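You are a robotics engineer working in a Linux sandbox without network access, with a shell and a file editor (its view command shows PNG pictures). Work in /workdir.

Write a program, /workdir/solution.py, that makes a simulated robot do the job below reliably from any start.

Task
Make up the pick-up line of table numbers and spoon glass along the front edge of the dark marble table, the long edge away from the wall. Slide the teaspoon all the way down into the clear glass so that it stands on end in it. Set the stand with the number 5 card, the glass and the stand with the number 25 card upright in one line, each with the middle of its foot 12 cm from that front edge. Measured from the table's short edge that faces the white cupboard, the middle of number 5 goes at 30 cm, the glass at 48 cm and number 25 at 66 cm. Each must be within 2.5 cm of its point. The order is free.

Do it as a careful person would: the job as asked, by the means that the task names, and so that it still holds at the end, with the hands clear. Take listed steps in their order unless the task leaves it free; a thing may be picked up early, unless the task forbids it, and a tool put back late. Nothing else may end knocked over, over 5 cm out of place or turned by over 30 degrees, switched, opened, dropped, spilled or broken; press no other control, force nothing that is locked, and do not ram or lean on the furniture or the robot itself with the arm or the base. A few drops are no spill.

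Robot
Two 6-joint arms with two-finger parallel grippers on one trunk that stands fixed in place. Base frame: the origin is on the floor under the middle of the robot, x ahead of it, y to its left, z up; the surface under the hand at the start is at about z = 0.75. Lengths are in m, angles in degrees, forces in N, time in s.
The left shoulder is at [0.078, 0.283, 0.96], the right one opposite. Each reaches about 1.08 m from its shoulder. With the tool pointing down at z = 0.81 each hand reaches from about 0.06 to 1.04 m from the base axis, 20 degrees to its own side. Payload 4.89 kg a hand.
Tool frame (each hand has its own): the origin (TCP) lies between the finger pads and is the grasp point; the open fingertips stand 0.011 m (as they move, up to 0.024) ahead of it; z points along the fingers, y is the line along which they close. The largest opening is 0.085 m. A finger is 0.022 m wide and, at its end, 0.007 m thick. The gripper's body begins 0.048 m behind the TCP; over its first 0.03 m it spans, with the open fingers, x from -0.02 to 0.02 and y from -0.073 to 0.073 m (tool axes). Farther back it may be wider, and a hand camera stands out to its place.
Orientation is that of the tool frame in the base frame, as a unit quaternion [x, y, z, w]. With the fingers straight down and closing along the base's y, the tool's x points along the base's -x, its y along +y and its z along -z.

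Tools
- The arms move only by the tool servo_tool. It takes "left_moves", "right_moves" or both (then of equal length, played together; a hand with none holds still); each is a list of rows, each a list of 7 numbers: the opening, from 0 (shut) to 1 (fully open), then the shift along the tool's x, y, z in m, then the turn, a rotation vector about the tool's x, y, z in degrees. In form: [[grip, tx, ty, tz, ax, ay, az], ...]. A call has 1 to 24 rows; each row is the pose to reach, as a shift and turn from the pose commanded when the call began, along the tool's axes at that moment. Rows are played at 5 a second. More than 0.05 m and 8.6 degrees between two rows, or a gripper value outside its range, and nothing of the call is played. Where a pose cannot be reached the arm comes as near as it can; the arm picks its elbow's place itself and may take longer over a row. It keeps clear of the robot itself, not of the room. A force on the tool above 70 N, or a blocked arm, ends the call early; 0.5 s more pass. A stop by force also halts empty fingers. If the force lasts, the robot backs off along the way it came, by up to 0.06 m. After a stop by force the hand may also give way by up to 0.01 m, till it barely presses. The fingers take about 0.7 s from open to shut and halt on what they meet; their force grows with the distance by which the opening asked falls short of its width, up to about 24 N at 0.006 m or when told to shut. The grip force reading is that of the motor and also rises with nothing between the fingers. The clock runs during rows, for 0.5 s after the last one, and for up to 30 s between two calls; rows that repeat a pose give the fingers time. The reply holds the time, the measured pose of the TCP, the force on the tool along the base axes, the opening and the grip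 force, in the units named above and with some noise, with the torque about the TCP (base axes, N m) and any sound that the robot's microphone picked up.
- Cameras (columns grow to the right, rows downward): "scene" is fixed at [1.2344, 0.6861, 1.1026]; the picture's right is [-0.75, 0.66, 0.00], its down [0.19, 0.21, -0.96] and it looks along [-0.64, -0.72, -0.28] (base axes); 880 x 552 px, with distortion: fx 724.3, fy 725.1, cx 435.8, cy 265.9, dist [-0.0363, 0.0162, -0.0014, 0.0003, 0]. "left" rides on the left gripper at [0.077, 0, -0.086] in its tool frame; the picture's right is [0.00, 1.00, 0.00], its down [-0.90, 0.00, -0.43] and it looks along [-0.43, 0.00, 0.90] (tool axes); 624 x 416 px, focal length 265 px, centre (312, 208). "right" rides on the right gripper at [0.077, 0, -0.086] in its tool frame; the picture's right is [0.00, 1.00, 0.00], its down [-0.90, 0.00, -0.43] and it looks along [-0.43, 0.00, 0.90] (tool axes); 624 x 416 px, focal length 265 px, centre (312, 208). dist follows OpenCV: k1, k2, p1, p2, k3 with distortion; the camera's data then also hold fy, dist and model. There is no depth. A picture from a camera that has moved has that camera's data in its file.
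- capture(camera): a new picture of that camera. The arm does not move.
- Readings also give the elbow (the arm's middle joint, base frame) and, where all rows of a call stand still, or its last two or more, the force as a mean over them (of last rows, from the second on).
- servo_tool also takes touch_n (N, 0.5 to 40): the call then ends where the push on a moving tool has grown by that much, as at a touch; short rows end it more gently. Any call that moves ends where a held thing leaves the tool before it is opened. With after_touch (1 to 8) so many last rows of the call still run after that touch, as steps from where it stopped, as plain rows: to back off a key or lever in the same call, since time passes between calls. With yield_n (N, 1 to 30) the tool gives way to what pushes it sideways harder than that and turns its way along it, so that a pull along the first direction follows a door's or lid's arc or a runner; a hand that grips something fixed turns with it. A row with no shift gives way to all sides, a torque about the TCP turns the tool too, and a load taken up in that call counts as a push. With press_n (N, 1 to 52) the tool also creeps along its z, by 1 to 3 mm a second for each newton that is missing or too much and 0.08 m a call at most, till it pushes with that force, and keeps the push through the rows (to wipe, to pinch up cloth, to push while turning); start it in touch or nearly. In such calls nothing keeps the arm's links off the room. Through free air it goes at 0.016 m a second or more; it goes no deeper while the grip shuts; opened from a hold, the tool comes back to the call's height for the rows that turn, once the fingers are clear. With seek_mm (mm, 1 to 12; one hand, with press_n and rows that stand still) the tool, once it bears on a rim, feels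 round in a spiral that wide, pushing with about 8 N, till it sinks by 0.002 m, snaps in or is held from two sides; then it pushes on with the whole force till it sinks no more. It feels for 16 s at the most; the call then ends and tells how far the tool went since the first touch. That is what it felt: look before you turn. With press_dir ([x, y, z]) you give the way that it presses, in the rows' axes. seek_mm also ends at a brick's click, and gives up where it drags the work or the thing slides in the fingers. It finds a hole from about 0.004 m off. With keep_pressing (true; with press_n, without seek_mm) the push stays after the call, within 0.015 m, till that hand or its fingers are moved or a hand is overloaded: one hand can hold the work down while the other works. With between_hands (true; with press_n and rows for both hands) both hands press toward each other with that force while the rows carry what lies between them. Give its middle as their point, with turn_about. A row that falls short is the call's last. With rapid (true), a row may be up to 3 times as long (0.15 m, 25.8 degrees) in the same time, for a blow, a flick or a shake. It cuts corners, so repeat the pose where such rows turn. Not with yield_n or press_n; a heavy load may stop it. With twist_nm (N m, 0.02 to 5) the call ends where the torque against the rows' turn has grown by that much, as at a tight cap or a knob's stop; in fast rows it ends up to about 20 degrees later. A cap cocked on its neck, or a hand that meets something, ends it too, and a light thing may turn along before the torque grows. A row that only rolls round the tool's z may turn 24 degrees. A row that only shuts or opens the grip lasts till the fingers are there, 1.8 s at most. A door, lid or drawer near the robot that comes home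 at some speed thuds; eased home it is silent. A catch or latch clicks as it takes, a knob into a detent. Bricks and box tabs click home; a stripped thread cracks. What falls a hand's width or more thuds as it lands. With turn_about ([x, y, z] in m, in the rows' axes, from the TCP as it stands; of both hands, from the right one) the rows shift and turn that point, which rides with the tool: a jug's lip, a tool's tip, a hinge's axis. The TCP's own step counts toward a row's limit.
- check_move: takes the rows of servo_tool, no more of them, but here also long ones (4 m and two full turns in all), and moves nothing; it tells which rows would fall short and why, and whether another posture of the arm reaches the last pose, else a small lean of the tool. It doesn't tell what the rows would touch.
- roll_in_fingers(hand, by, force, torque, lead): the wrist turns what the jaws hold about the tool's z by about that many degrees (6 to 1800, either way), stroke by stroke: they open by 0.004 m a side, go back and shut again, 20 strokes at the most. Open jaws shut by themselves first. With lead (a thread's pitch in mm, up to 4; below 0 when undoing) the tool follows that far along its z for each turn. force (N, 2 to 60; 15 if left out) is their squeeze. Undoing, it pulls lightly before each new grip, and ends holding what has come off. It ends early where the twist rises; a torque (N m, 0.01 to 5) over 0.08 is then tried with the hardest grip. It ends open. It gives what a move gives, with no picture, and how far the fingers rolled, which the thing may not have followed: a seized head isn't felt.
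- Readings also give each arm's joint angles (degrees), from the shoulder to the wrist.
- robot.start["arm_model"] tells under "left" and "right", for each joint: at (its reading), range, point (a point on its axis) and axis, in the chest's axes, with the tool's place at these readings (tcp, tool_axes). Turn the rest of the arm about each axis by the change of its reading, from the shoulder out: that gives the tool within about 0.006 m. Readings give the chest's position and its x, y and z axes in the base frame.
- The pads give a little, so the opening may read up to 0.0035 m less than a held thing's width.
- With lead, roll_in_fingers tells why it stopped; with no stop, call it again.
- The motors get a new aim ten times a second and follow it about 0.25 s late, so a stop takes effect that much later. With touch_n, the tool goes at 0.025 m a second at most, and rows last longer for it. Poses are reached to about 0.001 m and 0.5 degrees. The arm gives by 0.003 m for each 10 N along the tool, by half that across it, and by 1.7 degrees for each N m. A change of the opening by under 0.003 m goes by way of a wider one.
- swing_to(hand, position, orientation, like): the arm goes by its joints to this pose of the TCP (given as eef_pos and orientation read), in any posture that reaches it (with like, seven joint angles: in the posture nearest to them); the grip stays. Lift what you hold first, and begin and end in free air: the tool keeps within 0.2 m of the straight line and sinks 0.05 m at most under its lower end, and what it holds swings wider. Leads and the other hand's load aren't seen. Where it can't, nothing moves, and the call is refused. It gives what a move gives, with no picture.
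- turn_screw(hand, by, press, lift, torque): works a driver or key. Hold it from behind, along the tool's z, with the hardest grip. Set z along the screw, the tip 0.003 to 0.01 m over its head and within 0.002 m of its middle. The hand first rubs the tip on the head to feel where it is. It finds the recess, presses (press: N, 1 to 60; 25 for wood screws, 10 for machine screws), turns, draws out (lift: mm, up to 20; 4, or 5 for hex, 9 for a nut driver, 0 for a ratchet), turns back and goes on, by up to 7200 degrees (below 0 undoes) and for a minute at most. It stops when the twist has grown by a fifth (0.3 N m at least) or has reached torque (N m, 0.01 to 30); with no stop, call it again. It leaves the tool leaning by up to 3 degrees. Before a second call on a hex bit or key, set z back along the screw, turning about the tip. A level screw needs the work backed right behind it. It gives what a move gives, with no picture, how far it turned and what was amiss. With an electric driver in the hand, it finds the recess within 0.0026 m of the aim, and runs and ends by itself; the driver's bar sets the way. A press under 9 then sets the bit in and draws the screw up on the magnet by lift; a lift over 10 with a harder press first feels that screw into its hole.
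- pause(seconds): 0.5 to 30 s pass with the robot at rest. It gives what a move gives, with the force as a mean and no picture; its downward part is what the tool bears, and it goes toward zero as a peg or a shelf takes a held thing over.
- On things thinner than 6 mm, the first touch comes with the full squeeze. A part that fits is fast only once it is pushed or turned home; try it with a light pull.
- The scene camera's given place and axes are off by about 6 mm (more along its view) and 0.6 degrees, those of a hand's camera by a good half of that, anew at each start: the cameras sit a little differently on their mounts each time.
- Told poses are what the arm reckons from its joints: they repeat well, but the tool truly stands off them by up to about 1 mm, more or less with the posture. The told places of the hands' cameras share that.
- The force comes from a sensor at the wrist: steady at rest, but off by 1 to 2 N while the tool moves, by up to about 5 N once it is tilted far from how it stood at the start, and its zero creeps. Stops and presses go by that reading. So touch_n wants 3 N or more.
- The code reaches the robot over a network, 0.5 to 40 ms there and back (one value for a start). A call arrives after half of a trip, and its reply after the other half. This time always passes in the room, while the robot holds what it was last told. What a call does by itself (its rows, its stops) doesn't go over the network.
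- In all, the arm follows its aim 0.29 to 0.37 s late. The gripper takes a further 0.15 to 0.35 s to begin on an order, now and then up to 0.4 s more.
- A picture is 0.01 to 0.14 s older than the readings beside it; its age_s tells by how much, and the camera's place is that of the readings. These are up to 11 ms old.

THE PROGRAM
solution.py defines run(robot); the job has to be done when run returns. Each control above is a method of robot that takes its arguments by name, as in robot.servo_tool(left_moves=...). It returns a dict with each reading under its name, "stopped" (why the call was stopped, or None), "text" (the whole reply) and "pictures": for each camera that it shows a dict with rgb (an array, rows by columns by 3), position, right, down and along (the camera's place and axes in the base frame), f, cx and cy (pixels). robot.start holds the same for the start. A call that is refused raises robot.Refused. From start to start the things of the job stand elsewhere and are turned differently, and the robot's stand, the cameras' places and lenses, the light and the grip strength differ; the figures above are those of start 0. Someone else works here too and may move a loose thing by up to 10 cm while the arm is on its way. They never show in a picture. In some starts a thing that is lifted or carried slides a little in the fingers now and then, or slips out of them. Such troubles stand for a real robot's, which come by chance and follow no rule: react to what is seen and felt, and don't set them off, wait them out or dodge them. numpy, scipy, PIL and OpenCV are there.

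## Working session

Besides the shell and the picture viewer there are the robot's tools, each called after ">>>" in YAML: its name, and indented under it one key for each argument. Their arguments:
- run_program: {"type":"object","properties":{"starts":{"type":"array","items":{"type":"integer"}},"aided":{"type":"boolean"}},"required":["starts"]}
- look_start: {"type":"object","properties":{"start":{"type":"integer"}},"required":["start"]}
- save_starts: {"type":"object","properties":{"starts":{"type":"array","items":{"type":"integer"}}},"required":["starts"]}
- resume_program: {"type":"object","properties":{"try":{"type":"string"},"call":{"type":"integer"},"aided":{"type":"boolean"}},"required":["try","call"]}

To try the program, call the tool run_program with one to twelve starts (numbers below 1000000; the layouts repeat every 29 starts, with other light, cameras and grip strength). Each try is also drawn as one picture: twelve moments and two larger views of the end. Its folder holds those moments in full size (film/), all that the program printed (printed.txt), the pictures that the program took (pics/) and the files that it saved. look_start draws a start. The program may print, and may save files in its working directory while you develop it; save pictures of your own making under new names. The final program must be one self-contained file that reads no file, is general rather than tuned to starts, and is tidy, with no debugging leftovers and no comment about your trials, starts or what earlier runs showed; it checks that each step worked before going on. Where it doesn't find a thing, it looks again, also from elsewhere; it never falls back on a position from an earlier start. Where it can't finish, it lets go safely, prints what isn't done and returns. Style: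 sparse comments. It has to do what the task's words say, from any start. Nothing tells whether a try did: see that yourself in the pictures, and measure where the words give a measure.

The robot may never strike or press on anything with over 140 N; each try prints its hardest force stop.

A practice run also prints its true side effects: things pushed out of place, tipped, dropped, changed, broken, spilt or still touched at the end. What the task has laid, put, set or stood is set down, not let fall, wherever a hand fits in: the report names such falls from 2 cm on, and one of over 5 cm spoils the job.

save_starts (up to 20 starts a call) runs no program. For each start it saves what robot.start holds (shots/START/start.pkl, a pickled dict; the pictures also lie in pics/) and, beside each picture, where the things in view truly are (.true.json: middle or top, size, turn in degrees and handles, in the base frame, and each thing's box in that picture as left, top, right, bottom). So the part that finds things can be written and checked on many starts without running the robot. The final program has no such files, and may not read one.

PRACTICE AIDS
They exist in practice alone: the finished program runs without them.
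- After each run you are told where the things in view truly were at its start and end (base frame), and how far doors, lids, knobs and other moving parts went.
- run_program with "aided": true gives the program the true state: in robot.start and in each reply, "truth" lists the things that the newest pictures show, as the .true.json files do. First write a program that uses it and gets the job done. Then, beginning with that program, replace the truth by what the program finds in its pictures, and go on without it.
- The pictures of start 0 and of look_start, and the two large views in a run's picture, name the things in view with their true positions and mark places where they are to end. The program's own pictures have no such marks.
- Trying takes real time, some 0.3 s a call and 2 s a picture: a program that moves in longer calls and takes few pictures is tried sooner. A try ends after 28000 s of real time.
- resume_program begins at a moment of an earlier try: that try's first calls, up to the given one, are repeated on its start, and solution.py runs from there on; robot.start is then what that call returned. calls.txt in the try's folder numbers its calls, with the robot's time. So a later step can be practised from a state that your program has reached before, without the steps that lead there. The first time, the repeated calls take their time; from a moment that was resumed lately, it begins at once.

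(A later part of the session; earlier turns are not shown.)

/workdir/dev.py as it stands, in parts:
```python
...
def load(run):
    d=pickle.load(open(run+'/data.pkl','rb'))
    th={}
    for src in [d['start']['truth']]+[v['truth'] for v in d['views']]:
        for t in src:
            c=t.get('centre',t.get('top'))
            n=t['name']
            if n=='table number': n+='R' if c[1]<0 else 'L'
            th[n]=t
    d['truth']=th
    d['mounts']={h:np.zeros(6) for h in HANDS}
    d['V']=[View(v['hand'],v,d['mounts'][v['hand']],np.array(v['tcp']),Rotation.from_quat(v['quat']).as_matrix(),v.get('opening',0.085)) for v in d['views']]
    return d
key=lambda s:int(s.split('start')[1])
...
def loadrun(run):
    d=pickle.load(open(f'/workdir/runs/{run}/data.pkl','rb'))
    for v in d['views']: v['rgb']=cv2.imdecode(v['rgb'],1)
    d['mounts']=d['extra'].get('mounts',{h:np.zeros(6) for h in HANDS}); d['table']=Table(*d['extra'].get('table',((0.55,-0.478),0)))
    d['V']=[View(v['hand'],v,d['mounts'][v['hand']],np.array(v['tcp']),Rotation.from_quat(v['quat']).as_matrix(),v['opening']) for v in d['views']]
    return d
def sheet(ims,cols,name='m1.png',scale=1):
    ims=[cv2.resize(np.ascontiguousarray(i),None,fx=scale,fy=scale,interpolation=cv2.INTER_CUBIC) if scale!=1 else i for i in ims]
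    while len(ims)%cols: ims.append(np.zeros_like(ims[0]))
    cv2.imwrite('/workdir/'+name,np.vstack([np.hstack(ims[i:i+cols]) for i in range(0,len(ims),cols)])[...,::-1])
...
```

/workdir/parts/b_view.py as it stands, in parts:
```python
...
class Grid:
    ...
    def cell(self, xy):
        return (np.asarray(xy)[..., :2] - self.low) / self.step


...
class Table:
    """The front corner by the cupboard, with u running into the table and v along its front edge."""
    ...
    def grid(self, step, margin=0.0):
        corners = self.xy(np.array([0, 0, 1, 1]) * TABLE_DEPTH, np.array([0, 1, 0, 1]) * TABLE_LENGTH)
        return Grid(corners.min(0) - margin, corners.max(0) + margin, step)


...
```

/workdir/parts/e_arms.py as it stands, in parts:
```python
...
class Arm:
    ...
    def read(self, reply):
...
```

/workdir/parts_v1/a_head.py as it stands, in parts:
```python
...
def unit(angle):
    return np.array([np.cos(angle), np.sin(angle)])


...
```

>>> run_program:
  starts: [12,13,14,15,16,17,18,19,20,21,22,23]
  aided: true

```text
start 12: the program ran to its end; ended at 43 s after 23 calls; force stops 0; side effects: none; picture: runs/014_start12/film.png
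truly, at the start (base frame, m): teaspoon middle [0.83, 0.168, 0.757], turned -48.0 degrees; tumbler middle [0.998, 0.204, 0.796], turned -108.0 degrees; dark marble table top [0.951, 0.024, 0.75], turned -90.0 degrees; table number middle [0.824, 0.516, 0.855], turned -57.0 degrees; table number middle [0.766, -0.224, 0.855], turned -62.0 degrees
truly, at the end (base frame, m): teaspoon middle [0.83, 0.168, 0.757], turned -48.0 degrees; glass top [0.998, 0.204, 0.762], turned -108.0 degrees; tumbler middle [0.998, 0.204, 0.796], turned -108.0 degrees; dark marble table top [0.951, 0.024, 0.75], turned -90.0 degrees; table number middle [0.824, 0.516, 0.855], turned -57.0 degrees; table number middle [0.766, -0.224, 0.855], turned -62.0 degrees
Not done: 5 is not seen at its place; glass is not seen at its place; 25 is not seen at its place; the spoon is not in the glass

start 13: the program ran to its end; ended at 45 s after 23 calls; force stops 0; side effects: none; picture: runs/014_start13/film.png
truly, at the start (base frame, m): teaspoon middle [0.628, 0.317, 0.757], turned 54.0 degrees; glass top [0.814, 0.012, 0.762], turned 96.0 degrees; tumbler middle [0.814, 0.012, 0.796], turned 96.0 degrees; dark marble table top [0.851, 0.074, 0.75], turned -90.0 degrees; table number middle [0.711, 0.468, 0.855], turned 113.0 degrees; table number middle [0.576, -0.432, 0.855], turned -164.0 degrees; standing paper napkin middle [0.899, -0.14, 0.84], its own corners [[0.898, -0.108, 0.79], [0.903, -0.172, 0.79], [0.905, -0.182, 0.888], [0.892, -0.099, 0.888]], 8% lying open; open paper napkin middle [0.89, -0.38, 0.751], its own corners [[0.793, -0.268, 0.75], [0.778, -0.477, 0.75], [0.987, -0.492, 0.75], [1.002, -0.283, 0.75]], 100% lying open; full napkin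 box middle [0.9, -0.14, 0.785], turned -82.0 degrees; full napkin box base middle [0.9, -0.14, 0.757], turned -82.0 degrees
truly, at the end (base frame, m): teaspoon middle [0.628, 0.317, 0.757], turned 54.0 degrees; glass top [0.814, 0.012, 0.762], turned 96.0 degrees; tumbler middle [0.814, 0.012, 0.796], turned 96.0 degrees; dark marble table top [0.851, 0.074, 0.75], turned -90.0 degrees; table number middle [0.711, 0.468, 0.855], turned 113.0 degrees; table number middle [0.576, -0.432, 0.855], turned -164.0 degrees
truly, parts that move: spray bottle trigger turns from 0 (shut) to 20 (open) degrees: -0 at the start, -0 to -0 on the way, -0 at the end
Not done: 5 is not seen at its place; glass is not seen at its place; 25 is not seen at its place; the spoon is not in the glass

start 14: the program ran to its end; ended at 40 s after 21 calls; force stops 0; side effects: none; picture: runs/014_start14/film.png
truly, at the start (base frame, m): teaspoon middle [0.692, 0.077, 0.757], turned -119.0 degrees; glass top [0.931, 0.259, 0.762], turned 163.0 degrees; tumbler middle [0.931, 0.259, 0.796], turned 163.0 degrees; dark marble table top [0.951, 0.074, 0.75], turned -90.0 degrees; table number middle [0.746, 0.52, 0.855], turned -55.0 degrees; table number middle [0.748, -0.309, 0.855], turned -98.0 degrees; standing paper napkin middle [0.999, -0.14, 0.84], its own corners [[0.998, -0.108, 0.79], [1.003, -0.172, 0.79], [1.005, -0.182, 0.888], [0.992, -0.099, 0.888]], 8% lying open; full napkin box middle [1.0, -0.14, 0.785], turned -82.0 degrees; full napkin box base middle [1.0, -0.14, 0.757], turned -82.0 degrees
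truly, at the end (base frame, m): teaspoon middle [0.692, 0.077, 0.757], turned -119.0 degrees; glass top [0.931, 0.259, 0.762], turned 163.0 degrees; tumbler middle [0.931, 0.259, 0.796], turned 163.0 degrees; dark marble table top [0.951, 0.074, 0.75], turned -90.0 degrees; table number middle [0.746, 0.52, 0.855], turned -55.0 degrees; table number middle [0.748, -0.309, 0.855], turned -98.0 degrees
Not done: 5 is not seen at its place; glass is not seen at its place; 25 is not seen at its place; the spoon is not in the glass

start 15: the program ran to its end; ended at 43 s after 23 calls; force stops 0; side effects: none; picture: runs/014_start15/film.png
truly, at the start (base frame, m): teaspoon middle [0.949, 0.287, 0.757], turned -99.0 degrees; glass top [0.745, -0.138, 0.762], turned 76.0 degrees; tumbler middle [0.745, -0.138, 0.796], turned 76.0 degrees; dark marble table top [0.901, 0.074, 0.75], turned -90.0 degrees; table number middle [0.735, 0.326, 0.855], turned -13.0 degrees; table number middle [0.708, -0.348, 0.855], turned -80.0 degrees; standing paper napkin middle [0.949, -0.14, 0.84], its own corners [[0.948, -0.108, 0.79], [0.953, -0.172, 0.79], [0.955, -0.182, 0.888], [0.942, -0.099, 0.888]], 8% lying open; full napkin box middle [0.95, -0.14, 0.785], turned -82.0 degrees; full napkin box base middle [0.95, -0.14, 0.757], turned -82.0 degrees; open paper napkin middle [0.94, -0.38, 0.751], its own corners [[0.843, -0.268, 0.75], [0.828, -0.477, 0.75], [1.037, -0.492, 0.75], [1.052, -0.283, 0.75]], 100% lying open
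truly, at the end (base frame, m): teaspoon middle [0.949, 0.287, 0.757], turned -99.0 degrees; glass top [0.745, -0.138, 0.762], turned 76.0 degrees; tumbler middle [0.745, -0.138, 0.796], turned 76.0 degrees; dark marble table top [0.901, 0.074, 0.75], turned -90.0 degrees; table number middle [0.735, 0.326, 0.855], turned -13.0 degrees; table number middle [0.708, -0.348, 0.855], turned -80.0 degrees
Not done: 5 is not seen at its place; glass is not seen at its place; 25 is not seen at its place; the spoon is not in the glass

start 16: the program ran to its end; ended at 43 s after 23 calls; force stops 0; side effects: none; picture: runs/014_start16/film.png
truly, at the start (base frame, m): teaspoon middle [0.61, 0.005, 0.757], turned -166.0 degrees; glass top [0.992, 0.125, 0.762], turned -31.0 degrees; tumbler middle [0.992, 0.125, 0.796], turned -31.0 degrees; dark marble table top [0.851, 0.024, 0.75], turned -90.0 degrees; table number middle [0.679, 0.33, 0.855], turned 56.0 degrees; table number middle [0.624, -0.381, 0.855], turned -76.0 degrees; standing paper napkin middle [0.899, -0.19, 0.84], its own corners [[0.898, -0.158, 0.79], [0.903, -0.222, 0.79], [0.905, -0.232, 0.888], [0.892, -0.149, 0.888]], 8% lying open; full napkin box middle [0.9, -0.19, 0.785], turned -82.0 degrees; open paper napkin middle [0.89, -0.43, 0.751], its own corners [[0.793, -0.318, 0.75], [0.778, -0.527, 0.75], [0.987, -0.542, 0.75], [1.002, -0.333, 0.75]], 100% lying open; full napkin box base middle [0.9, -0.19, 0.757], turned -82.0 degrees
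truly, at the end (base frame, m): teaspoon middle [0.61, 0.005, 0.757], turned -166.0 degrees; glass top [0.992, 0.125, 0.762], turned -31.0 degrees; tumbler middle [0.992, 0.125, 0.796], turned -31.0 degrees; dark marble table top [0.851, 0.024, 0.75], turned -90.0 degrees; table number middle [0.679, 0.33, 0.855], turned 56.0 degrees; table number middle [0.624, -0.381, 0.855], turned -76.0 degrees
truly, parts that move: spray bottle trigger turns from 0 (shut) to 20 (open) degrees: -0 at the start, -0 to -0 on the way, -0 at the end
Not done: 5 is not seen at its place; glass is not seen at its place; 25 is not seen at its place; the spoon is not in the glass

start 17: the program ran to its end; ended at 43 s after 23 calls; force stops 0; side effects: none; picture: runs/014_start17/film.png
truly, at the start (base frame, m): teaspoon middle [0.576, 0.205, 0.757], turned -90.0 degrees; glass top [0.673, 0.021, 0.762], turned 106.0 degrees; tumbler middle [0.673, 0.021, 0.796], turned 106.0 degrees; dark marble table top [0.901, 0.074, 0.75], turned -90.0 degrees; table number middle [0.66, 0.304, 0.855], turned -79.0 degrees; table number middle [0.767, -0.29, 0.855], turned -14.0 degrees
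truly, at the end (base frame, m): teaspoon middle [0.576, 0.205, 0.757], turned -90.0 degrees; glass top [0.673, 0.021, 0.762], turned 106.0 degrees; tumbler middle [0.673, 0.021, 0.796], turned 106.0 degrees; dark marble table top [0.901, 0.074, 0.75], turned -90.0 degrees; table number middle [0.66, 0.304, 0.855], turned -79.0 degrees; table number middle [0.767, -0.29, 0.855], turned -14.0 degrees
truly, parts that move: spray bottle trigger turns from 0 (shut) to 20 (open) degrees: -0 at the start, -0 to -0 on the way, -0 at the end
Not done: 5 is not seen at its place; glass is not seen at its place; 25 is not seen at its place; the spoon is not in the glass

start 18: the program ran to its end; ended at 46 s after 23 calls; force stops 0; side effects: none; picture: runs/014_start18/film.png
truly, at the start (base frame, m): teaspoon middle [0.894, 0.272, 0.757], turned 122.0 degrees; glass top [0.889, 0.047, 0.762], turned -37.0 degrees; tumbler middle [0.889, 0.047, 0.796], turned -37.0 degrees; dark marble table top [0.951, 0.124, 0.75], turned -90.0 degrees; table number middle [0.711, 0.461, 0.855], turned 54.0 degrees; table number middle [0.681, -0.434, 0.855], turned -169.0 degrees
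truly, at the end (base frame, m): teaspoon middle [0.894, 0.272, 0.757], turned 122.0 degrees; glass top [0.889, 0.047, 0.762], turned -37.0 degrees; tumbler middle [0.889, 0.047, 0.796], turned -37.0 degrees; dark marble table top [0.951, 0.124, 0.75], turned -90.0 degrees; table number middle [0.711, 0.461, 0.855], turned 54.0 degrees; table number middle [0.681, -0.434, 0.855], turned -169.0 degrees
truly, parts that move: spray bottle trigger turns from 0 (shut) to 20 (open) degrees: -0 at the start, -0 to -0 on the way, -0 at the end
Not done: 5 is not seen at its place; glass is not seen at its place; 25 is not seen at its place; the spoon is not in the glass

start 19: the program ran to its end; ended at 43 s after 23 calls; force stops 0; side effects: none; picture: runs/014_start19/film.png
truly, at the start (base frame, m): teaspoon middle [0.669, 0.216, 0.757], turned -27.0 degrees; glass top [0.676, 0.025, 0.762], turned 173.0 degrees; tumbler middle [0.676, 0.025, 0.796], turned 173.0 degrees; dark marble table top [0.901, 0.074, 0.75], turned -90.0 degrees; table number middle [0.717, 0.374, 0.855], turned 81.0 degrees; table number middle [0.617, -0.3, 0.855], turned -96.0 degrees
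truly, at the end (base frame, m): teaspoon middle [0.669, 0.216, 0.757], turned -27.0 degrees; glass top [0.676, 0.025, 0.762], turned 173.0 degrees; tumbler middle [0.676, 0.025, 0.796], turned 173.0 degrees; dark marble table top [0.901, 0.074, 0.75], turned -90.0 degrees; table number middle [0.717, 0.374, 0.855], turned 81.0 degrees; table number middle [0.617, -0.3, 0.855], turned -96.0 degrees
truly, parts that move: spray bottle trigger turns from 0 (shut) to 20 (open) degrees: -0 at the start, -0 to -0 on the way, -0 at the end
Not done: 5 is not seen at its place; glass is not seen at its place; 25 is not seen at its place; the spoon is not in the glass

start 20: the program ran to its end; ended at 39 s after 21 calls; force stops 0; side effects: none; picture: runs/014_start20/film.png
truly, at the start (base frame, m): teaspoon middle [0.837, 0.241, 0.757], turned -154.0 degrees; glass top [0.913, 0.013, 0.762], turned 104.0 degrees; tumbler middle [0.913, 0.013, 0.796], turned 104.0 degrees; dark marble table top [0.851, 0.024, 0.75], turned -90.0 degrees; table number middle [0.849, 0.348, 0.855], turned -168.0 degrees; table number middle [0.662, -0.352, 0.855], turned -3.0 degrees; standing paper napkin middle [0.899, -0.19, 0.84], its own corners [[0.898, -0.158, 0.79], [0.903, -0.222, 0.79], [0.905, -0.232, 0.888], [0.892, -0.149, 0.888]], 8% lying open
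truly, at the end (base frame, m): teaspoon middle [0.837, 0.241, 0.757], turned -154.0 degrees; glass top [0.913, 0.013, 0.762], turned 104.0 degrees; tumbler middle [0.913, 0.013, 0.796], turned 104.0 degrees; dark marble table top [0.851, 0.024, 0.75], turned -90.0 degrees; table number middle [0.849, 0.348, 0.855], turned -168.0 degrees; table number middle [0.662, -0.352, 0.855], turned -3.0 degrees
Not done: 5 is not seen at its place; glass is not seen at its place; 25 is not seen at its place; the spoon is not in the glass

start 21: the program ran to its end; ended at 38 s after 21 calls; force stops 0; side effects: none; picture: runs/014_start21/film.png
truly, at the start (base frame, m): teaspoon middle [0.627, 0.16, 0.757], turned -151.0 degrees; glass top [0.797, -0.128, 0.762], turned 108.0 degrees; tumbler middle [0.797, -0.128, 0.796], turned 108.0 degrees; dark marble table top [0.901, 0.124, 0.75], turned -90.0 degrees; table number middle [0.693, 0.312, 0.855], turned 37.0 degrees; table number middle [0.665, -0.336, 0.855], turned -152.0 degrees
truly, at the end (base frame, m): teaspoon middle [0.627, 0.16, 0.757], turned -151.0 degrees; glass top [0.797, -0.128, 0.762], turned 108.0 degrees; tumbler middle [0.797, -0.128, 0.796], turned 108.0 degrees; dark marble table top [0.901, 0.124, 0.75], turned -90.0 degrees; table number middle [0.693, 0.312, 0.855], turned 37.0 degrees; table number middle [0.665, -0.336, 0.855], turned -152.0 degrees
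truly, parts that move: spray bottle trigger turns from 0 (shut) to 20 (open) degrees: -0 at the start, -0 to -0 on the way, -0 at the end
Not done: 5 is not seen at its place; glass is not seen at its place; 25 is not seen at its place; the spoon is not in the glass

start 22: the program ran to its end; ended at 44 s after 23 calls; force stops 0; side effects: none; picture: runs/014_start22/film.png
truly, at the start (base frame, m): teaspoon middle [0.777, -0.067, 0.757], turned -94.0 degrees; glass top [0.886, 0.169, 0.762], turned -92.0 degrees; tumbler middle [0.886, 0.169, 0.796], turned -92.0 degrees; dark marble table top [0.901, 0.074, 0.75], turned -90.0 degrees; table number middle [0.64, 0.515, 0.855], turned 57.0 degrees; table number middle [0.76, -0.382, 0.855], turned -26.0 degrees
truly, at the end (base frame, m): teaspoon middle [0.777, -0.067, 0.757], turned -94.0 degrees; glass top [0.886, 0.169, 0.762], turned -92.0 degrees; tumbler middle [0.886, 0.169, 0.796], turned -92.0 degrees; dark marble table top [0.901, 0.074, 0.75], turned -90.0 degrees; table number middle [0.64, 0.515, 0.855], turned 57.0 degrees; table number middle [0.76, -0.382, 0.855], turned -26.0 degrees
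truly, parts that move: spray bottle trigger turns from 0 (shut) to 20 (open) degrees: -0 at the start, -0 to -0 on the way, -0 at the end
Not done: 5 is not seen at its place; glass is not seen at its place; 25 is not seen at its place; the spoon is not in the glass

start 23: the program ran to its end; ended at 40 s after 21 calls; force stops 0; side effects: none; picture: runs/014_start23/film.png
truly, at the start (base frame, m): teaspoon middle [0.636, 0.269, 0.757], turned -155.0 degrees; glass top [0.895, 0.268, 0.762], turned -58.0 degrees; tumbler middle [0.895, 0.268, 0.796], turned -58.0 degrees; dark marble table top [0.901, 0.124, 0.75], turned -90.0 degrees; table number middle [0.618, 0.507, 0.855], turned -59.0 degrees; table number middle [0.783, -0.315, 0.855], turned 106.0 degrees
truly, at the end (base frame, m): teaspoon middle [0.636, 0.269, 0.757], turned -155.0 degrees; glass top [0.895, 0.268, 0.762], turned -58.0 degrees; tumbler middle [0.895, 0.268, 0.796], turned -58.0 degrees; dark marble table top [0.901, 0.124, 0.75], turned -90.0 degrees; table number middle [0.618, 0.507, 0.855], turned -59.0 degrees; table number middle [0.783, -0.315, 0.855], turned 106.0 degrees
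truly, parts that move: spray bottle trigger turns from 0 (shut) to 20 (open) degrees: -0 at the start, -0 to -0 on the way, -0 at the end
Not done: 5 is not seen at its place; glass is not seen at its place; 25 is not seen at its place; the spoon is not in the glass
```

>>> run_program:
  starts: [24,25,26,27,28]
  aided: true

```text
start 24: the program ran to its end; ended at 45 s after 23 calls; force stops 0; side effects: none; picture: runs/015_start24/film.png
truly, at the start (base frame, m): teaspoon middle [0.878, 0.0, 0.757], turned 90.0 degrees; glass top [0.913, 0.277, 0.762], turned 20.0 degrees; tumbler middle [0.913, 0.277, 0.796], turned 20.0 degrees; dark marble table top [0.951, 0.074, 0.75], turned -90.0 degrees; table number middle [0.838, 0.542, 0.855], turned 14.0 degrees; table number middle [0.83, -0.149, 0.855], turned -83.0 degrees; standing paper napkin middle [0.999, -0.14, 0.84], its own corners [[0.998, -0.108, 0.79], [1.003, -0.172, 0.79], [1.005, -0.182, 0.888], [0.992, -0.099, 0.888]], 8% lying open
truly, at the end (base frame, m): teaspoon middle [0.878, 0.0, 0.757], turned 90.0 degrees; glass top [0.913, 0.277, 0.762], turned 20.0 degrees; tumbler middle [0.913, 0.277, 0.796], turned 20.0 degrees; dark marble table top [0.951, 0.074, 0.75], turned -90.0 degrees; table number middle [0.838, 0.542, 0.855], turned 14.0 degrees; table number middle [0.83, -0.149, 0.855], turned -83.0 degrees
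truly, parts that move: spray bottle trigger turns from 0 (shut) to 20 (open) degrees: -0 at the start, -0 to -0 on the way, -0 at the end
Not done: 5 is not seen at its place; glass is not seen at its place; 25 is not seen at its place; the spoon is not in the glass

start 25: the program ran to its end; ended at 44 s after 23 calls; force stops 0; side effects: none; picture: runs/015_start25/film.png
truly, at the start (base frame, m): teaspoon middle [0.418, -0.058, 0.757], turned 105.0 degrees; glass top [0.834, -0.129, 0.762], turned 98.0 degrees; tumbler middle [0.834, -0.129, 0.796], turned 98.0 degrees; dark marble table top [0.651, 0.024, 0.75], turned -90.0 degrees; table number middle [0.47, 0.469, 0.855], turned -146.0 degrees; table number middle [0.482, -0.385, 0.855], turned -38.0 degrees; standing paper napkin middle [0.699, -0.19, 0.84], its own corners [[0.698, -0.158, 0.79], [0.703, -0.222, 0.79], [0.705, -0.232, 0.888], [0.692, -0.148, 0.888]], 8% lying open; open paper napkin middle [0.69, -0.43, 0.751], its own corners [[0.593, -0.318, 0.75], [0.578, -0.527, 0.75], [0.787, -0.542, 0.75], [0.802, -0.333, 0.75]], 100% lying open; full napkin box middle [0.7, -0.19, 0.785], turned -82.0 degrees; boxed napkin stack middle [0.7, -0.19, 0.772]; napkin box middle [0.836, 0.357, 0.78], turned -95.0 degrees; full napkin box base middle [0.7, -0.19, 0.757], turned -82.0 degrees; sponge middle [0.91, -0.36, 0.766]; spray bottle middle [0.94, -0.51, 0.885], turned 110.0 degrees; pepper shaker middle [0.93, -0.22, 0.794], turned -90.0 degrees; salt shaker middle [0.92, -0.15, 0.794], turned -90.0 degrees
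truly, at the end (base frame, m): teaspoon middle [0.418, -0.058, 0.757], turned 105.0 degrees; glass top [0.834, -0.129, 0.762], turned 98.0 degrees; tumbler middle [0.834, -0.129, 0.796], turned 98.0 degrees; dark marble table top [0.651, 0.024, 0.75], turned -90.0 degrees; table number middle [0.47, 0.469, 0.855], turned -146.0 degrees; table number middle [0.482, -0.385, 0.855], turned -38.0 degrees; open paper napkin middle [0.69, -0.43, 0.751], its own corners [[0.593, -0.318, 0.75], [0.578, -0.527, 0.75], [0.787, -0.542, 0.75], [0.802, -0.333, 0.75]], 100% lying open
truly, parts that move: spray bottle trigger turns from 0 (shut) to 20 (open) degrees: -0 at the start, -0 to -0 on the way, -0 at the end
Not done: 5 is not seen at its place; glass is not seen at its place; 25 is not seen at its place; the spoon is not in the glass

start 26: the program ran to its end; ended at 48 s after 24 calls; force stops 0; side effects: none; picture: runs/015_start26/film.png
truly, at the start (base frame, m): teaspoon middle [0.833, 0.15, 0.757], turned -14.0 degrees; glass top [0.692, -0.077, 0.762], turned -117.0 degrees; tumbler middle [0.692, -0.077, 0.796], turned -117.0 degrees; dark marble table top [0.851, 0.124, 0.75], turned -90.0 degrees; table number middle [0.565, 0.539, 0.855], turned 19.0 degrees; table number middle [0.672, -0.435, 0.855], turned 158.0 degrees; standing paper napkin middle [0.899, -0.09, 0.84], its own corners [[0.898, -0.058, 0.79], [0.903, -0.122, 0.79], [0.905, -0.132, 0.888], [0.892, -0.049, 0.888]], 8% lying open; full napkin box middle [0.9, -0.09, 0.785], turned -82.0 degrees; open paper napkin middle [0.89, -0.33, 0.751], its own corners [[0.793, -0.218, 0.75], [0.778, -0.427, 0.75], [0.987, -0.442, 0.75], [1.002, -0.233, 0.75]],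 100% lying open
truly, at the end (base frame, m): teaspoon middle [0.833, 0.15, 0.757], turned -14.0 degrees; glass top [0.692, -0.077, 0.762], turned -117.0 degrees; tumbler middle [0.692, -0.077, 0.796], turned -117.0 degrees; dark marble table top [0.851, 0.124, 0.75], turned -90.0 degrees; table number middle [0.565, 0.539, 0.855], turned 19.0 degrees; table number middle [0.672, -0.435, 0.855], turned 158.0 degrees
truly, parts that move: spray bottle trigger turns from 0 (shut) to 20 (open) degrees: -0 at the start, -0 to -0 on the way, -0 at the end
Not done: 5 is not seen at its place; glass is not seen at its place; 25 is not seen at its place; the spoon is not in the glass

start 27: the program ran to its end; ended at 43 s after 23 calls; force stops 0; side effects: none; picture: runs/015_start27/film.png
truly, at the start (base frame, m): teaspoon middle [0.792, 0.295, 0.757], turned -40.0 degrees; glass top [0.807, -0.036, 0.762], turned -35.0 degrees; tumbler middle [0.807, -0.036, 0.796], turned -35.0 degrees; dark marble table top [0.851, 0.024, 0.75], turned -90.0 degrees; table number middle [0.699, 0.1, 0.855], turned -112.0 degrees; table number middle [0.636, -0.439, 0.855], turned -97.0 degrees; standing paper napkin middle [0.899, -0.19, 0.84], its own corners [[0.898, -0.158, 0.79], [0.903, -0.222, 0.79], [0.905, -0.232, 0.888], [0.892, -0.149, 0.888]], 8% lying open; full napkin box middle [0.9, -0.19, 0.785], turned -82.0 degrees; boxed napkin stack middle [0.9, -0.19, 0.772]; open paper napkin middle [0.89, -0.43, 0.751], its own corners [[0.793, -0.318, 0.75], [0.778, -0.527, 0.75], [0.987, -0.542, 0.75], [1.002, -0.333, 0.75]], 100% lying open; full napkin box base middle [0.9, -0.19, 0.757], turned -82.0 degrees
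truly, at the end (base frame, m): teaspoon middle [0.792, 0.295, 0.757], turned -40.0 degrees; glass top [0.807, -0.036, 0.762], turned -35.0 degrees; tumbler middle [0.807, -0.036, 0.796], turned -35.0 degrees; dark marble table top [0.851, 0.024, 0.75], turned -90.0 degrees; table number middle [0.699, 0.1, 0.855], turned -112.0 degrees; table number middle [0.636, -0.439, 0.855], turned -97.0 degrees
truly, parts that move: spray bottle trigger turns from 0 (shut) to 20 (open) degrees: -0 at the start, -0 to -0 on the way, -0 at the end
Not done: 5 is not seen at its place; glass is not seen at its place; 25 is not seen at its place; the spoon is not in the glass

start 28: the program ran to its end; ended at 55 s after 27 calls; force stops 0; side effects: none; picture: runs/015_start28/film.png
truly, at the start (base frame, m): teaspoon middle [0.798, 0.096, 0.757], turned -159.0 degrees; glass top [0.948, 0.124, 0.762], turned -138.0 degrees; tumbler middle [0.948, 0.124, 0.796], turned -138.0 degrees; dark marble table top [0.851, 0.074, 0.75], turned -90.0 degrees; table number middle [0.603, 0.353, 0.855], turned -94.0 degrees; table number middle [0.545, -0.184, 0.855], turned 124.0 degrees; standing paper napkin middle [0.899, -0.14, 0.84], its own corners [[0.898, -0.108, 0.79], [0.903, -0.172, 0.79], [0.905, -0.182, 0.888], [0.892, -0.099, 0.888]], 8% lying open; full napkin box middle [0.9, -0.14, 0.785], turned -82.0 degrees; boxed napkin stack middle [0.9, -0.14, 0.772]
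truly, at the end (base frame, m): teaspoon middle [0.798, 0.096, 0.757], turned -159.0 degrees; glass top [0.948, 0.124, 0.762], turned -138.0 degrees; tumbler middle [0.948, 0.124, 0.796], turned -138.0 degrees; dark marble table top [0.851, 0.074, 0.75], turned -90.0 degrees; table number middle [0.603, 0.353, 0.855], turned -94.0 degrees; table number middle [0.545, -0.184, 0.855], turned 124.0 degrees
truly, parts that move: spray bottle trigger turns from 0 (shut) to 20 (open) degrees: -0 at the start, -0 to -0 on the way, -0 at the end
Not done: 5 is not seen at its place; glass is not seen at its place; 25 is not seen at its place; the spoon is not in the glass
```

```bash
cd /workdir && cat > t23.py <<'E'
from dev import *
scenes={}; ims=[]
for r in sorted(glob.glob('runs/01[345]_start*'),key=key):
    d=pickle.load(open(r+'/data.pkl','rb')); e=d['extra']; th={}
    alltruth=[t for src in [d['start']['truth']]+[v['truth'] for v in d['views']] for t in src or []]
    top=[t for t in alltruth if t['name']=='dark marble table'][0]['top']
    others={t['name']:t for t in alltruth}
    scenes[key(r)]=dict(start=d['start'],table=e['table'],heights=e['heights'],things=e['things'],others=others)
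    out=f"{key(r)} corner {np.round(1e3*(e['table'][0]-[top[0]-.351,top[1]-.602]),1)} {np.degrees(e['table'][1]):.2f}"
    for n,(kind,xy,turn) in e['things'].items():
        nm=dict(stand='table number',glass='tumbler',spoon='teaspoon')[kind]
        t=min([t for t in alltruth if t['name']==nm],key=lambda t:np.linalg.norm(t['centre'][:2]-xy))
        out+=f" | {n}{'RL'[int(xy[1]>0)] if kind=='stand' else ''} {1e3*np.linalg.norm(t['centre'][:2]-xy):.1f}"
        if kind=='stand': out+=f" {(np.degrees(turn)-t['yaw']+90)%180-90:.0f}"
        if kind=='spoon': out+=f" {(np.degrees(turn)-t['yaw']+180)%360-180:.0f}"
    lines=open(r+'/log.txt').read().splitlines()
    print(out,[l[6:] for l in lines if l.startswith('stock')][0].replace('np.float64','').replace('(','').replace(')','').replace(' ',''))
    T=Table(*e['table']); g=T.grid(0.005); H=e['heights']
    im=cv2.applyColorMap(np.clip(H/0.3*255,0,255).astype(np.uint8),cv2.COLORMAP_VIRIDIS)[:141,:241]
    im=np.ascontiguousarray(im)
    for n,(kind,xy,turn) in e['things'].items():
        c=g.cell(xy)[::-1].astype(int)
        if kind=='spoon':
            a,b=[g.cell(xy+s*unit(turn))[::-1].astype(int) for s in(-.07,.07)]; cv2.line(im,tuple(map(int,a)),tuple(map(int,b)),(255,255,255),1); cv2.circle(im,tuple(map(int,b)),2,(255,255,255),-1)
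        else: cv2.circle(im,tuple(map(int,c)),7,(255,255,255) if kind=='glass' else (0,128,255),1)
    im=np.ascontiguousarray(im[::-1,::-1]); cv2.putText(im,str(key(r)),(2,135),0,0.5,(255,255,255),1); im=cv2.copyMakeBorder(im,2,2,2,2,0)
    ims.append(im[...,::-1])
pickle.dump(scenes,open('cache/scenes.pkl','wb')); sheet(ims,6)
E
python t23.py
```

```text
0 corner [ 1.7 -1. ] -0.09 | glass 1.3 | spoon 1.8 0 | 5R 1.5 0 | 25L 1.7 0 [[0.58,0.56,0.17],[0.52,0.25,0.21],[0.47,0.24,0.23]]
1 corner [-0.2 -2.3] -0.09 | glass 1.3 | spoon 1.4 -0 | 5R 3.6 -2 | 25L 1.0 1 [[0.58,0.57,0.2],[0.47,0.23,0.17],[0.47,0.25,0.22]]
2 corner [ 0.6 -1. ] -0.07 | glass 0.3 | spoon 1.9 -0 | 5R 0.5 1 | 25L 1.6 -1 [[0.56,0.56,0.26],[0.56,0.24,0.17],[0.47,0.24,0.22]]
3 corner [ 2.  -0.1] -0.00 | glass 0.5 | spoon 1.8 1 | 5R 1.3 1 | 25L 2.0 0 [[0.57,0.55,0.2],[0.52,0.25,0.16],[0.53,0.25,0.22]]
4 corner [ 0.1 -3. ] 0.09 | glass 3.0 | spoon 2.7 1 | 5R 1.0 1 | 25L 2.1 0 [[0.52,0.52,0.21],[0.51,0.25,0.17],[0.38,0.25,0.24]]
5 corner [ 0.7 -1. ] -0.08 | glass 1.8 | spoon 1.4 -0 | 5R 1.3 -2 | 25L 2.6 0 [[0.57,0.5,0.18],[0.42,0.24,0.16],[0.53,0.25,0.24]]
6 corner [ 0.  -1.2] -0.05 | glass 1.6 | spoon 0.3 1 | 5R 0.2 -1 | 25L 1.9 0 [[0.59,0.52,0.25],[0.51,0.24,0.18],[0.53,0.25,0.22]]
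7 corner [-0.3 -2. ] -0.09 | glass 2.9 | spoon 0.6 1 | 5R 0.9 2 | 25L 2.4 -1 [[0.59,0.53,0.19],[0.55,0.26,0.19],[0.47,0.25,0.22]]
8 corner [ 1.1 -2. ] 0.10 | glass 0.4 | spoon 0.7 1 | 5R 0.8 0 | 25L 0.8 1 [[0.68,0.6,0.18],[0.51,0.25,0.19],[0.52,0.25,0.2]]
9 corner [-1.  -1.1] 0.08 | glass 3.2 | spoon 1.1 0 | 5R 1.9 -1 | 25L 2.1 0 [[0.57,0.57,0.2],[0.5,0.25,0.19],[0.57,0.24,0.22]]
10 corner [ 0.1 -0.8] -0.01 | glass 1.0 | spoon 0.3 0 | 5R 0.6 0 | 25L 0.4 1 [[0.55,0.53,0.16],[0.5,0.25,0.2],[0.49,0.24,0.23]]
11 corner [ 0.6 -1. ] -0.08 | glass 0.3 | spoon 0.9 0 | 5R 1.1 -1 | 25L 1.8 -1 [[0.59,0.54,0.17],[0.54,0.24,0.18],[0.51,0.23,0.23]]
12 corner [-0.6  0.7] 0.03 | glass 2.5 | spoon 1.6 1 | 5R 1.5 0 | 25L 0.6 -1 [[0.61,0.58,0.18],[0.48,0.25,0.2],[0.51,0.25,0.23]]
13 corner [-1.7  0.3] -0.05 | glass 2.1 | spoon 2.1 1 | 5R 3.0 -4 | 25L 1.3 1 [[0.52,0.49,0.17],[0.53,0.23,0.15],[0.5,0.24,0.2]]
14 corner [ 1. -1.] 0.00 | glass 1.5 | spoon 2.5 1 | 5R 0.9 0 | 25L 1.1 -1 [[0.59,0.55,0.17],[0.49,0.24,0.21],[0.46,0.25,0.21]]
15 corner [-1.  -1.3] 0.00 | glass 1.5 | spoon 2.5 1 | 5R 1.1 0 | 25L 0.8 1 [[0.61,0.59,0.24],[0.5,0.25,0.17],[0.52,0.25,0.22]]
16 corner [1.  0.8] 0.00 | glass 2.4 | spoon 2.9 1 | 5R 1.5 0 | 25L 1.5 0 [[0.6,0.54,0.17],[0.49,0.25,0.19],[0.46,0.24,0.23]]
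17 corner [-0.  -1.2] 0.00 | glass 1.7 | spoon 1.4 0 | 5R 1.0 0 | 25L 0.4 1 [[0.58,0.57,0.23],[0.5,0.25,0.18],[0.41,0.24,0.22]]
18 corner [ 0.2 -3. ] 0.08 | glass 2.5 | spoon 1.3 0 | 5R 2.2 5 | 25L 1.5 0 [[0.59,0.57,0.16],[0.52,0.25,0.19],[0.52,0.24,0.22]]
19 corner [-0.6 -0.9] 0.04 | glass 1.8 | spoon 2.5 -0 | 5R 1.4 0 | 25L 1.8 -1 [[0.61,0.58,0.27],[0.52,0.25,0.16],[0.51,0.24,0.22]]
20 corner [ 0.2 -2. ] 0.02 | glass 1.9 | spoon 0.7 0 | 5R 0.5 1 | 25L 0.7 2 [[0.62,0.59,0.16],[0.45,0.25,0.2],[0.52,0.24,0.21]]
21 corner [2. 1.] 0.01 | glass 0.8 | spoon 3.3 0 | 5R 1.9 0 | 25L 1.4 -1 [[0.63,0.49,0.16],[0.49,0.23,0.19],[0.44,0.24,0.23]]
22 corner [ 1.2 -0.3] 0.04 | glass 0.8 | spoon 1.6 0 | 5R 1.0 0 | 25L 0.5 -1 [[0.59,0.54,0.18],[0.5,0.26,0.18],[0.48,0.24,0.23]]
23 corner [ 1.  -0.7] -0.00 | glass 0.7 | spoon 2.0 -0 | 5R 1.2 0 | 25L 0.8 -1 [[0.56,0.52,0.17],[0.52,0.25,0.18],[0.51,0.24,0.22]]
24 corner [ 0. -3.] 0.00 | glass 2.4 | spoon 0.5 -0 | 5R 0.5 1 | 25L 1.3 0 [[0.6,0.53,0.19],[0.43,0.26,0.16],[0.5,0.23,0.23]]
25 corner [1. 0.] -0.00 | glass 0.3 | spoon 0.9 -0 | 5R 1.8 2 | 25L 1.6 0 [[0.55,0.53,0.18],[0.43,0.22,0.15],[0.45,0.24,0.23]]
26 corner [ 1. -2.] 0.08 | glass 0.9 | spoon 0.3 1 | 5R 0.4 8 | 25L 0.8 -1 [[0.52,0.46,0.23],[0.55,0.25,0.17],[0.51,0.22,0.2]]
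27 corner [ 0.2 -1. ] 0.02 | glass 2.2 | spoon 0.5 1 | 5R 0.6 -1 | 25L 0.6 0 [[0.63,0.56,0.18],[0.49,0.23,0.19],[0.49,0.25,0.23]]
28 corner [ 0.8 -0.6] -0.08 | glass 1.2 | spoon 2.7 0 | 5R 0.8 2 | 25L 2.4 0 [[0.59,0.56,0.18],[0.5,0.25,0.17],[0.56,0.24,0.2]]
```

View /workdir/m1.png

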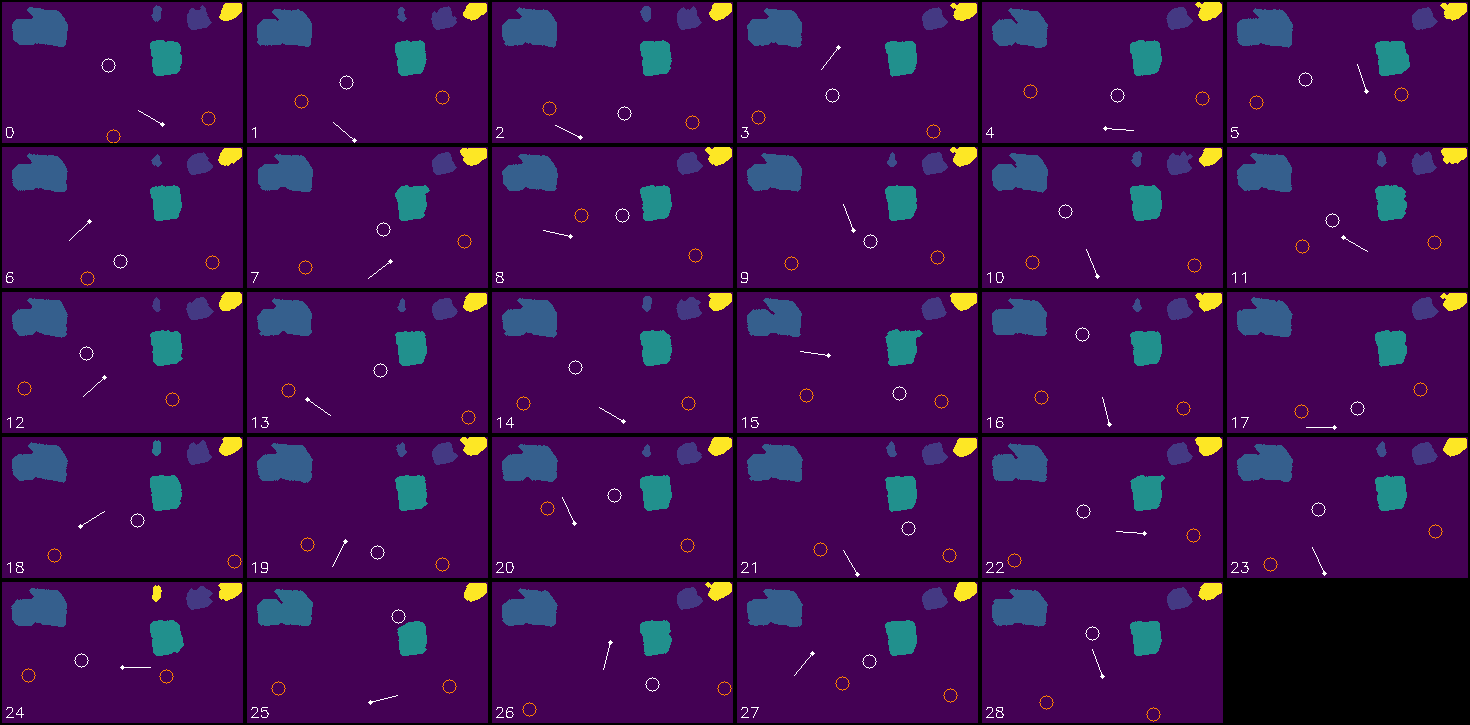

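```bash
cd /workdir && python - <<'E'
from dev import *
d=loadrun('015_start25')
sheet([d['views'][i]['rgb'] for i in (0,2,4,6,8,10)],3)
sc=pickle.load(open('cache/scenes.pkl','rb'))
for n,t in sc[25]['others'].items(): print(n,t.get('centre'),t.get('size'),t.get('foot_top_z'))
E
```

```text
teaspoon [0.418, -0.058, 0.757] [0.14, 0.029, 0.014] [0.75, 0.764]
glass None [0.049, 0.049] None
tumbler [0.834, -0.129, 0.796] [0.08, 0.078, 0.092] [0.75, 0.842]
dark marble table None [1.204, 0.702] None
table number [0.482, -0.385, 0.855] [0.071, 0.071, 0.21] [0.75, 0.96]
standing paper napkin [0.699, -0.19, 0.84] None None
open paper napkin [0.69, -0.43, 0.751] None None
full napkin box [0.7, -0.19, 0.785] [0.116, 0.116, 0.06] [0.755, 0.815]
boxed napkin stack [0.7, -0.19, 0.772] None None
napkin box [0.836, 0.357, 0.78] [0.116, 0.116, 0.06] [0.75, 0.81]
full napkin box base [0.7, -0.19, 0.757] [0.119, 0.119, 0.014] [0.75, 0.764]
sponge [0.91, -0.36, 0.766] None None
spray bottle [0.94, -0.51, 0.885] [0.111, 0.058, 0.27] [0.75, 1.02]
pepper shaker [0.93, -0.22, 0.794] [0.042, 0.042, 0.088] [0.75, 0.838]
salt shaker [0.92, -0.15, 0.794] [0.042, 0.042, 0.088] [0.75, 0.838]
napkin box base [0.843, 0.5, 0.757] [0.119, 0.119, 0.014] [0.75, 0.764]
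```

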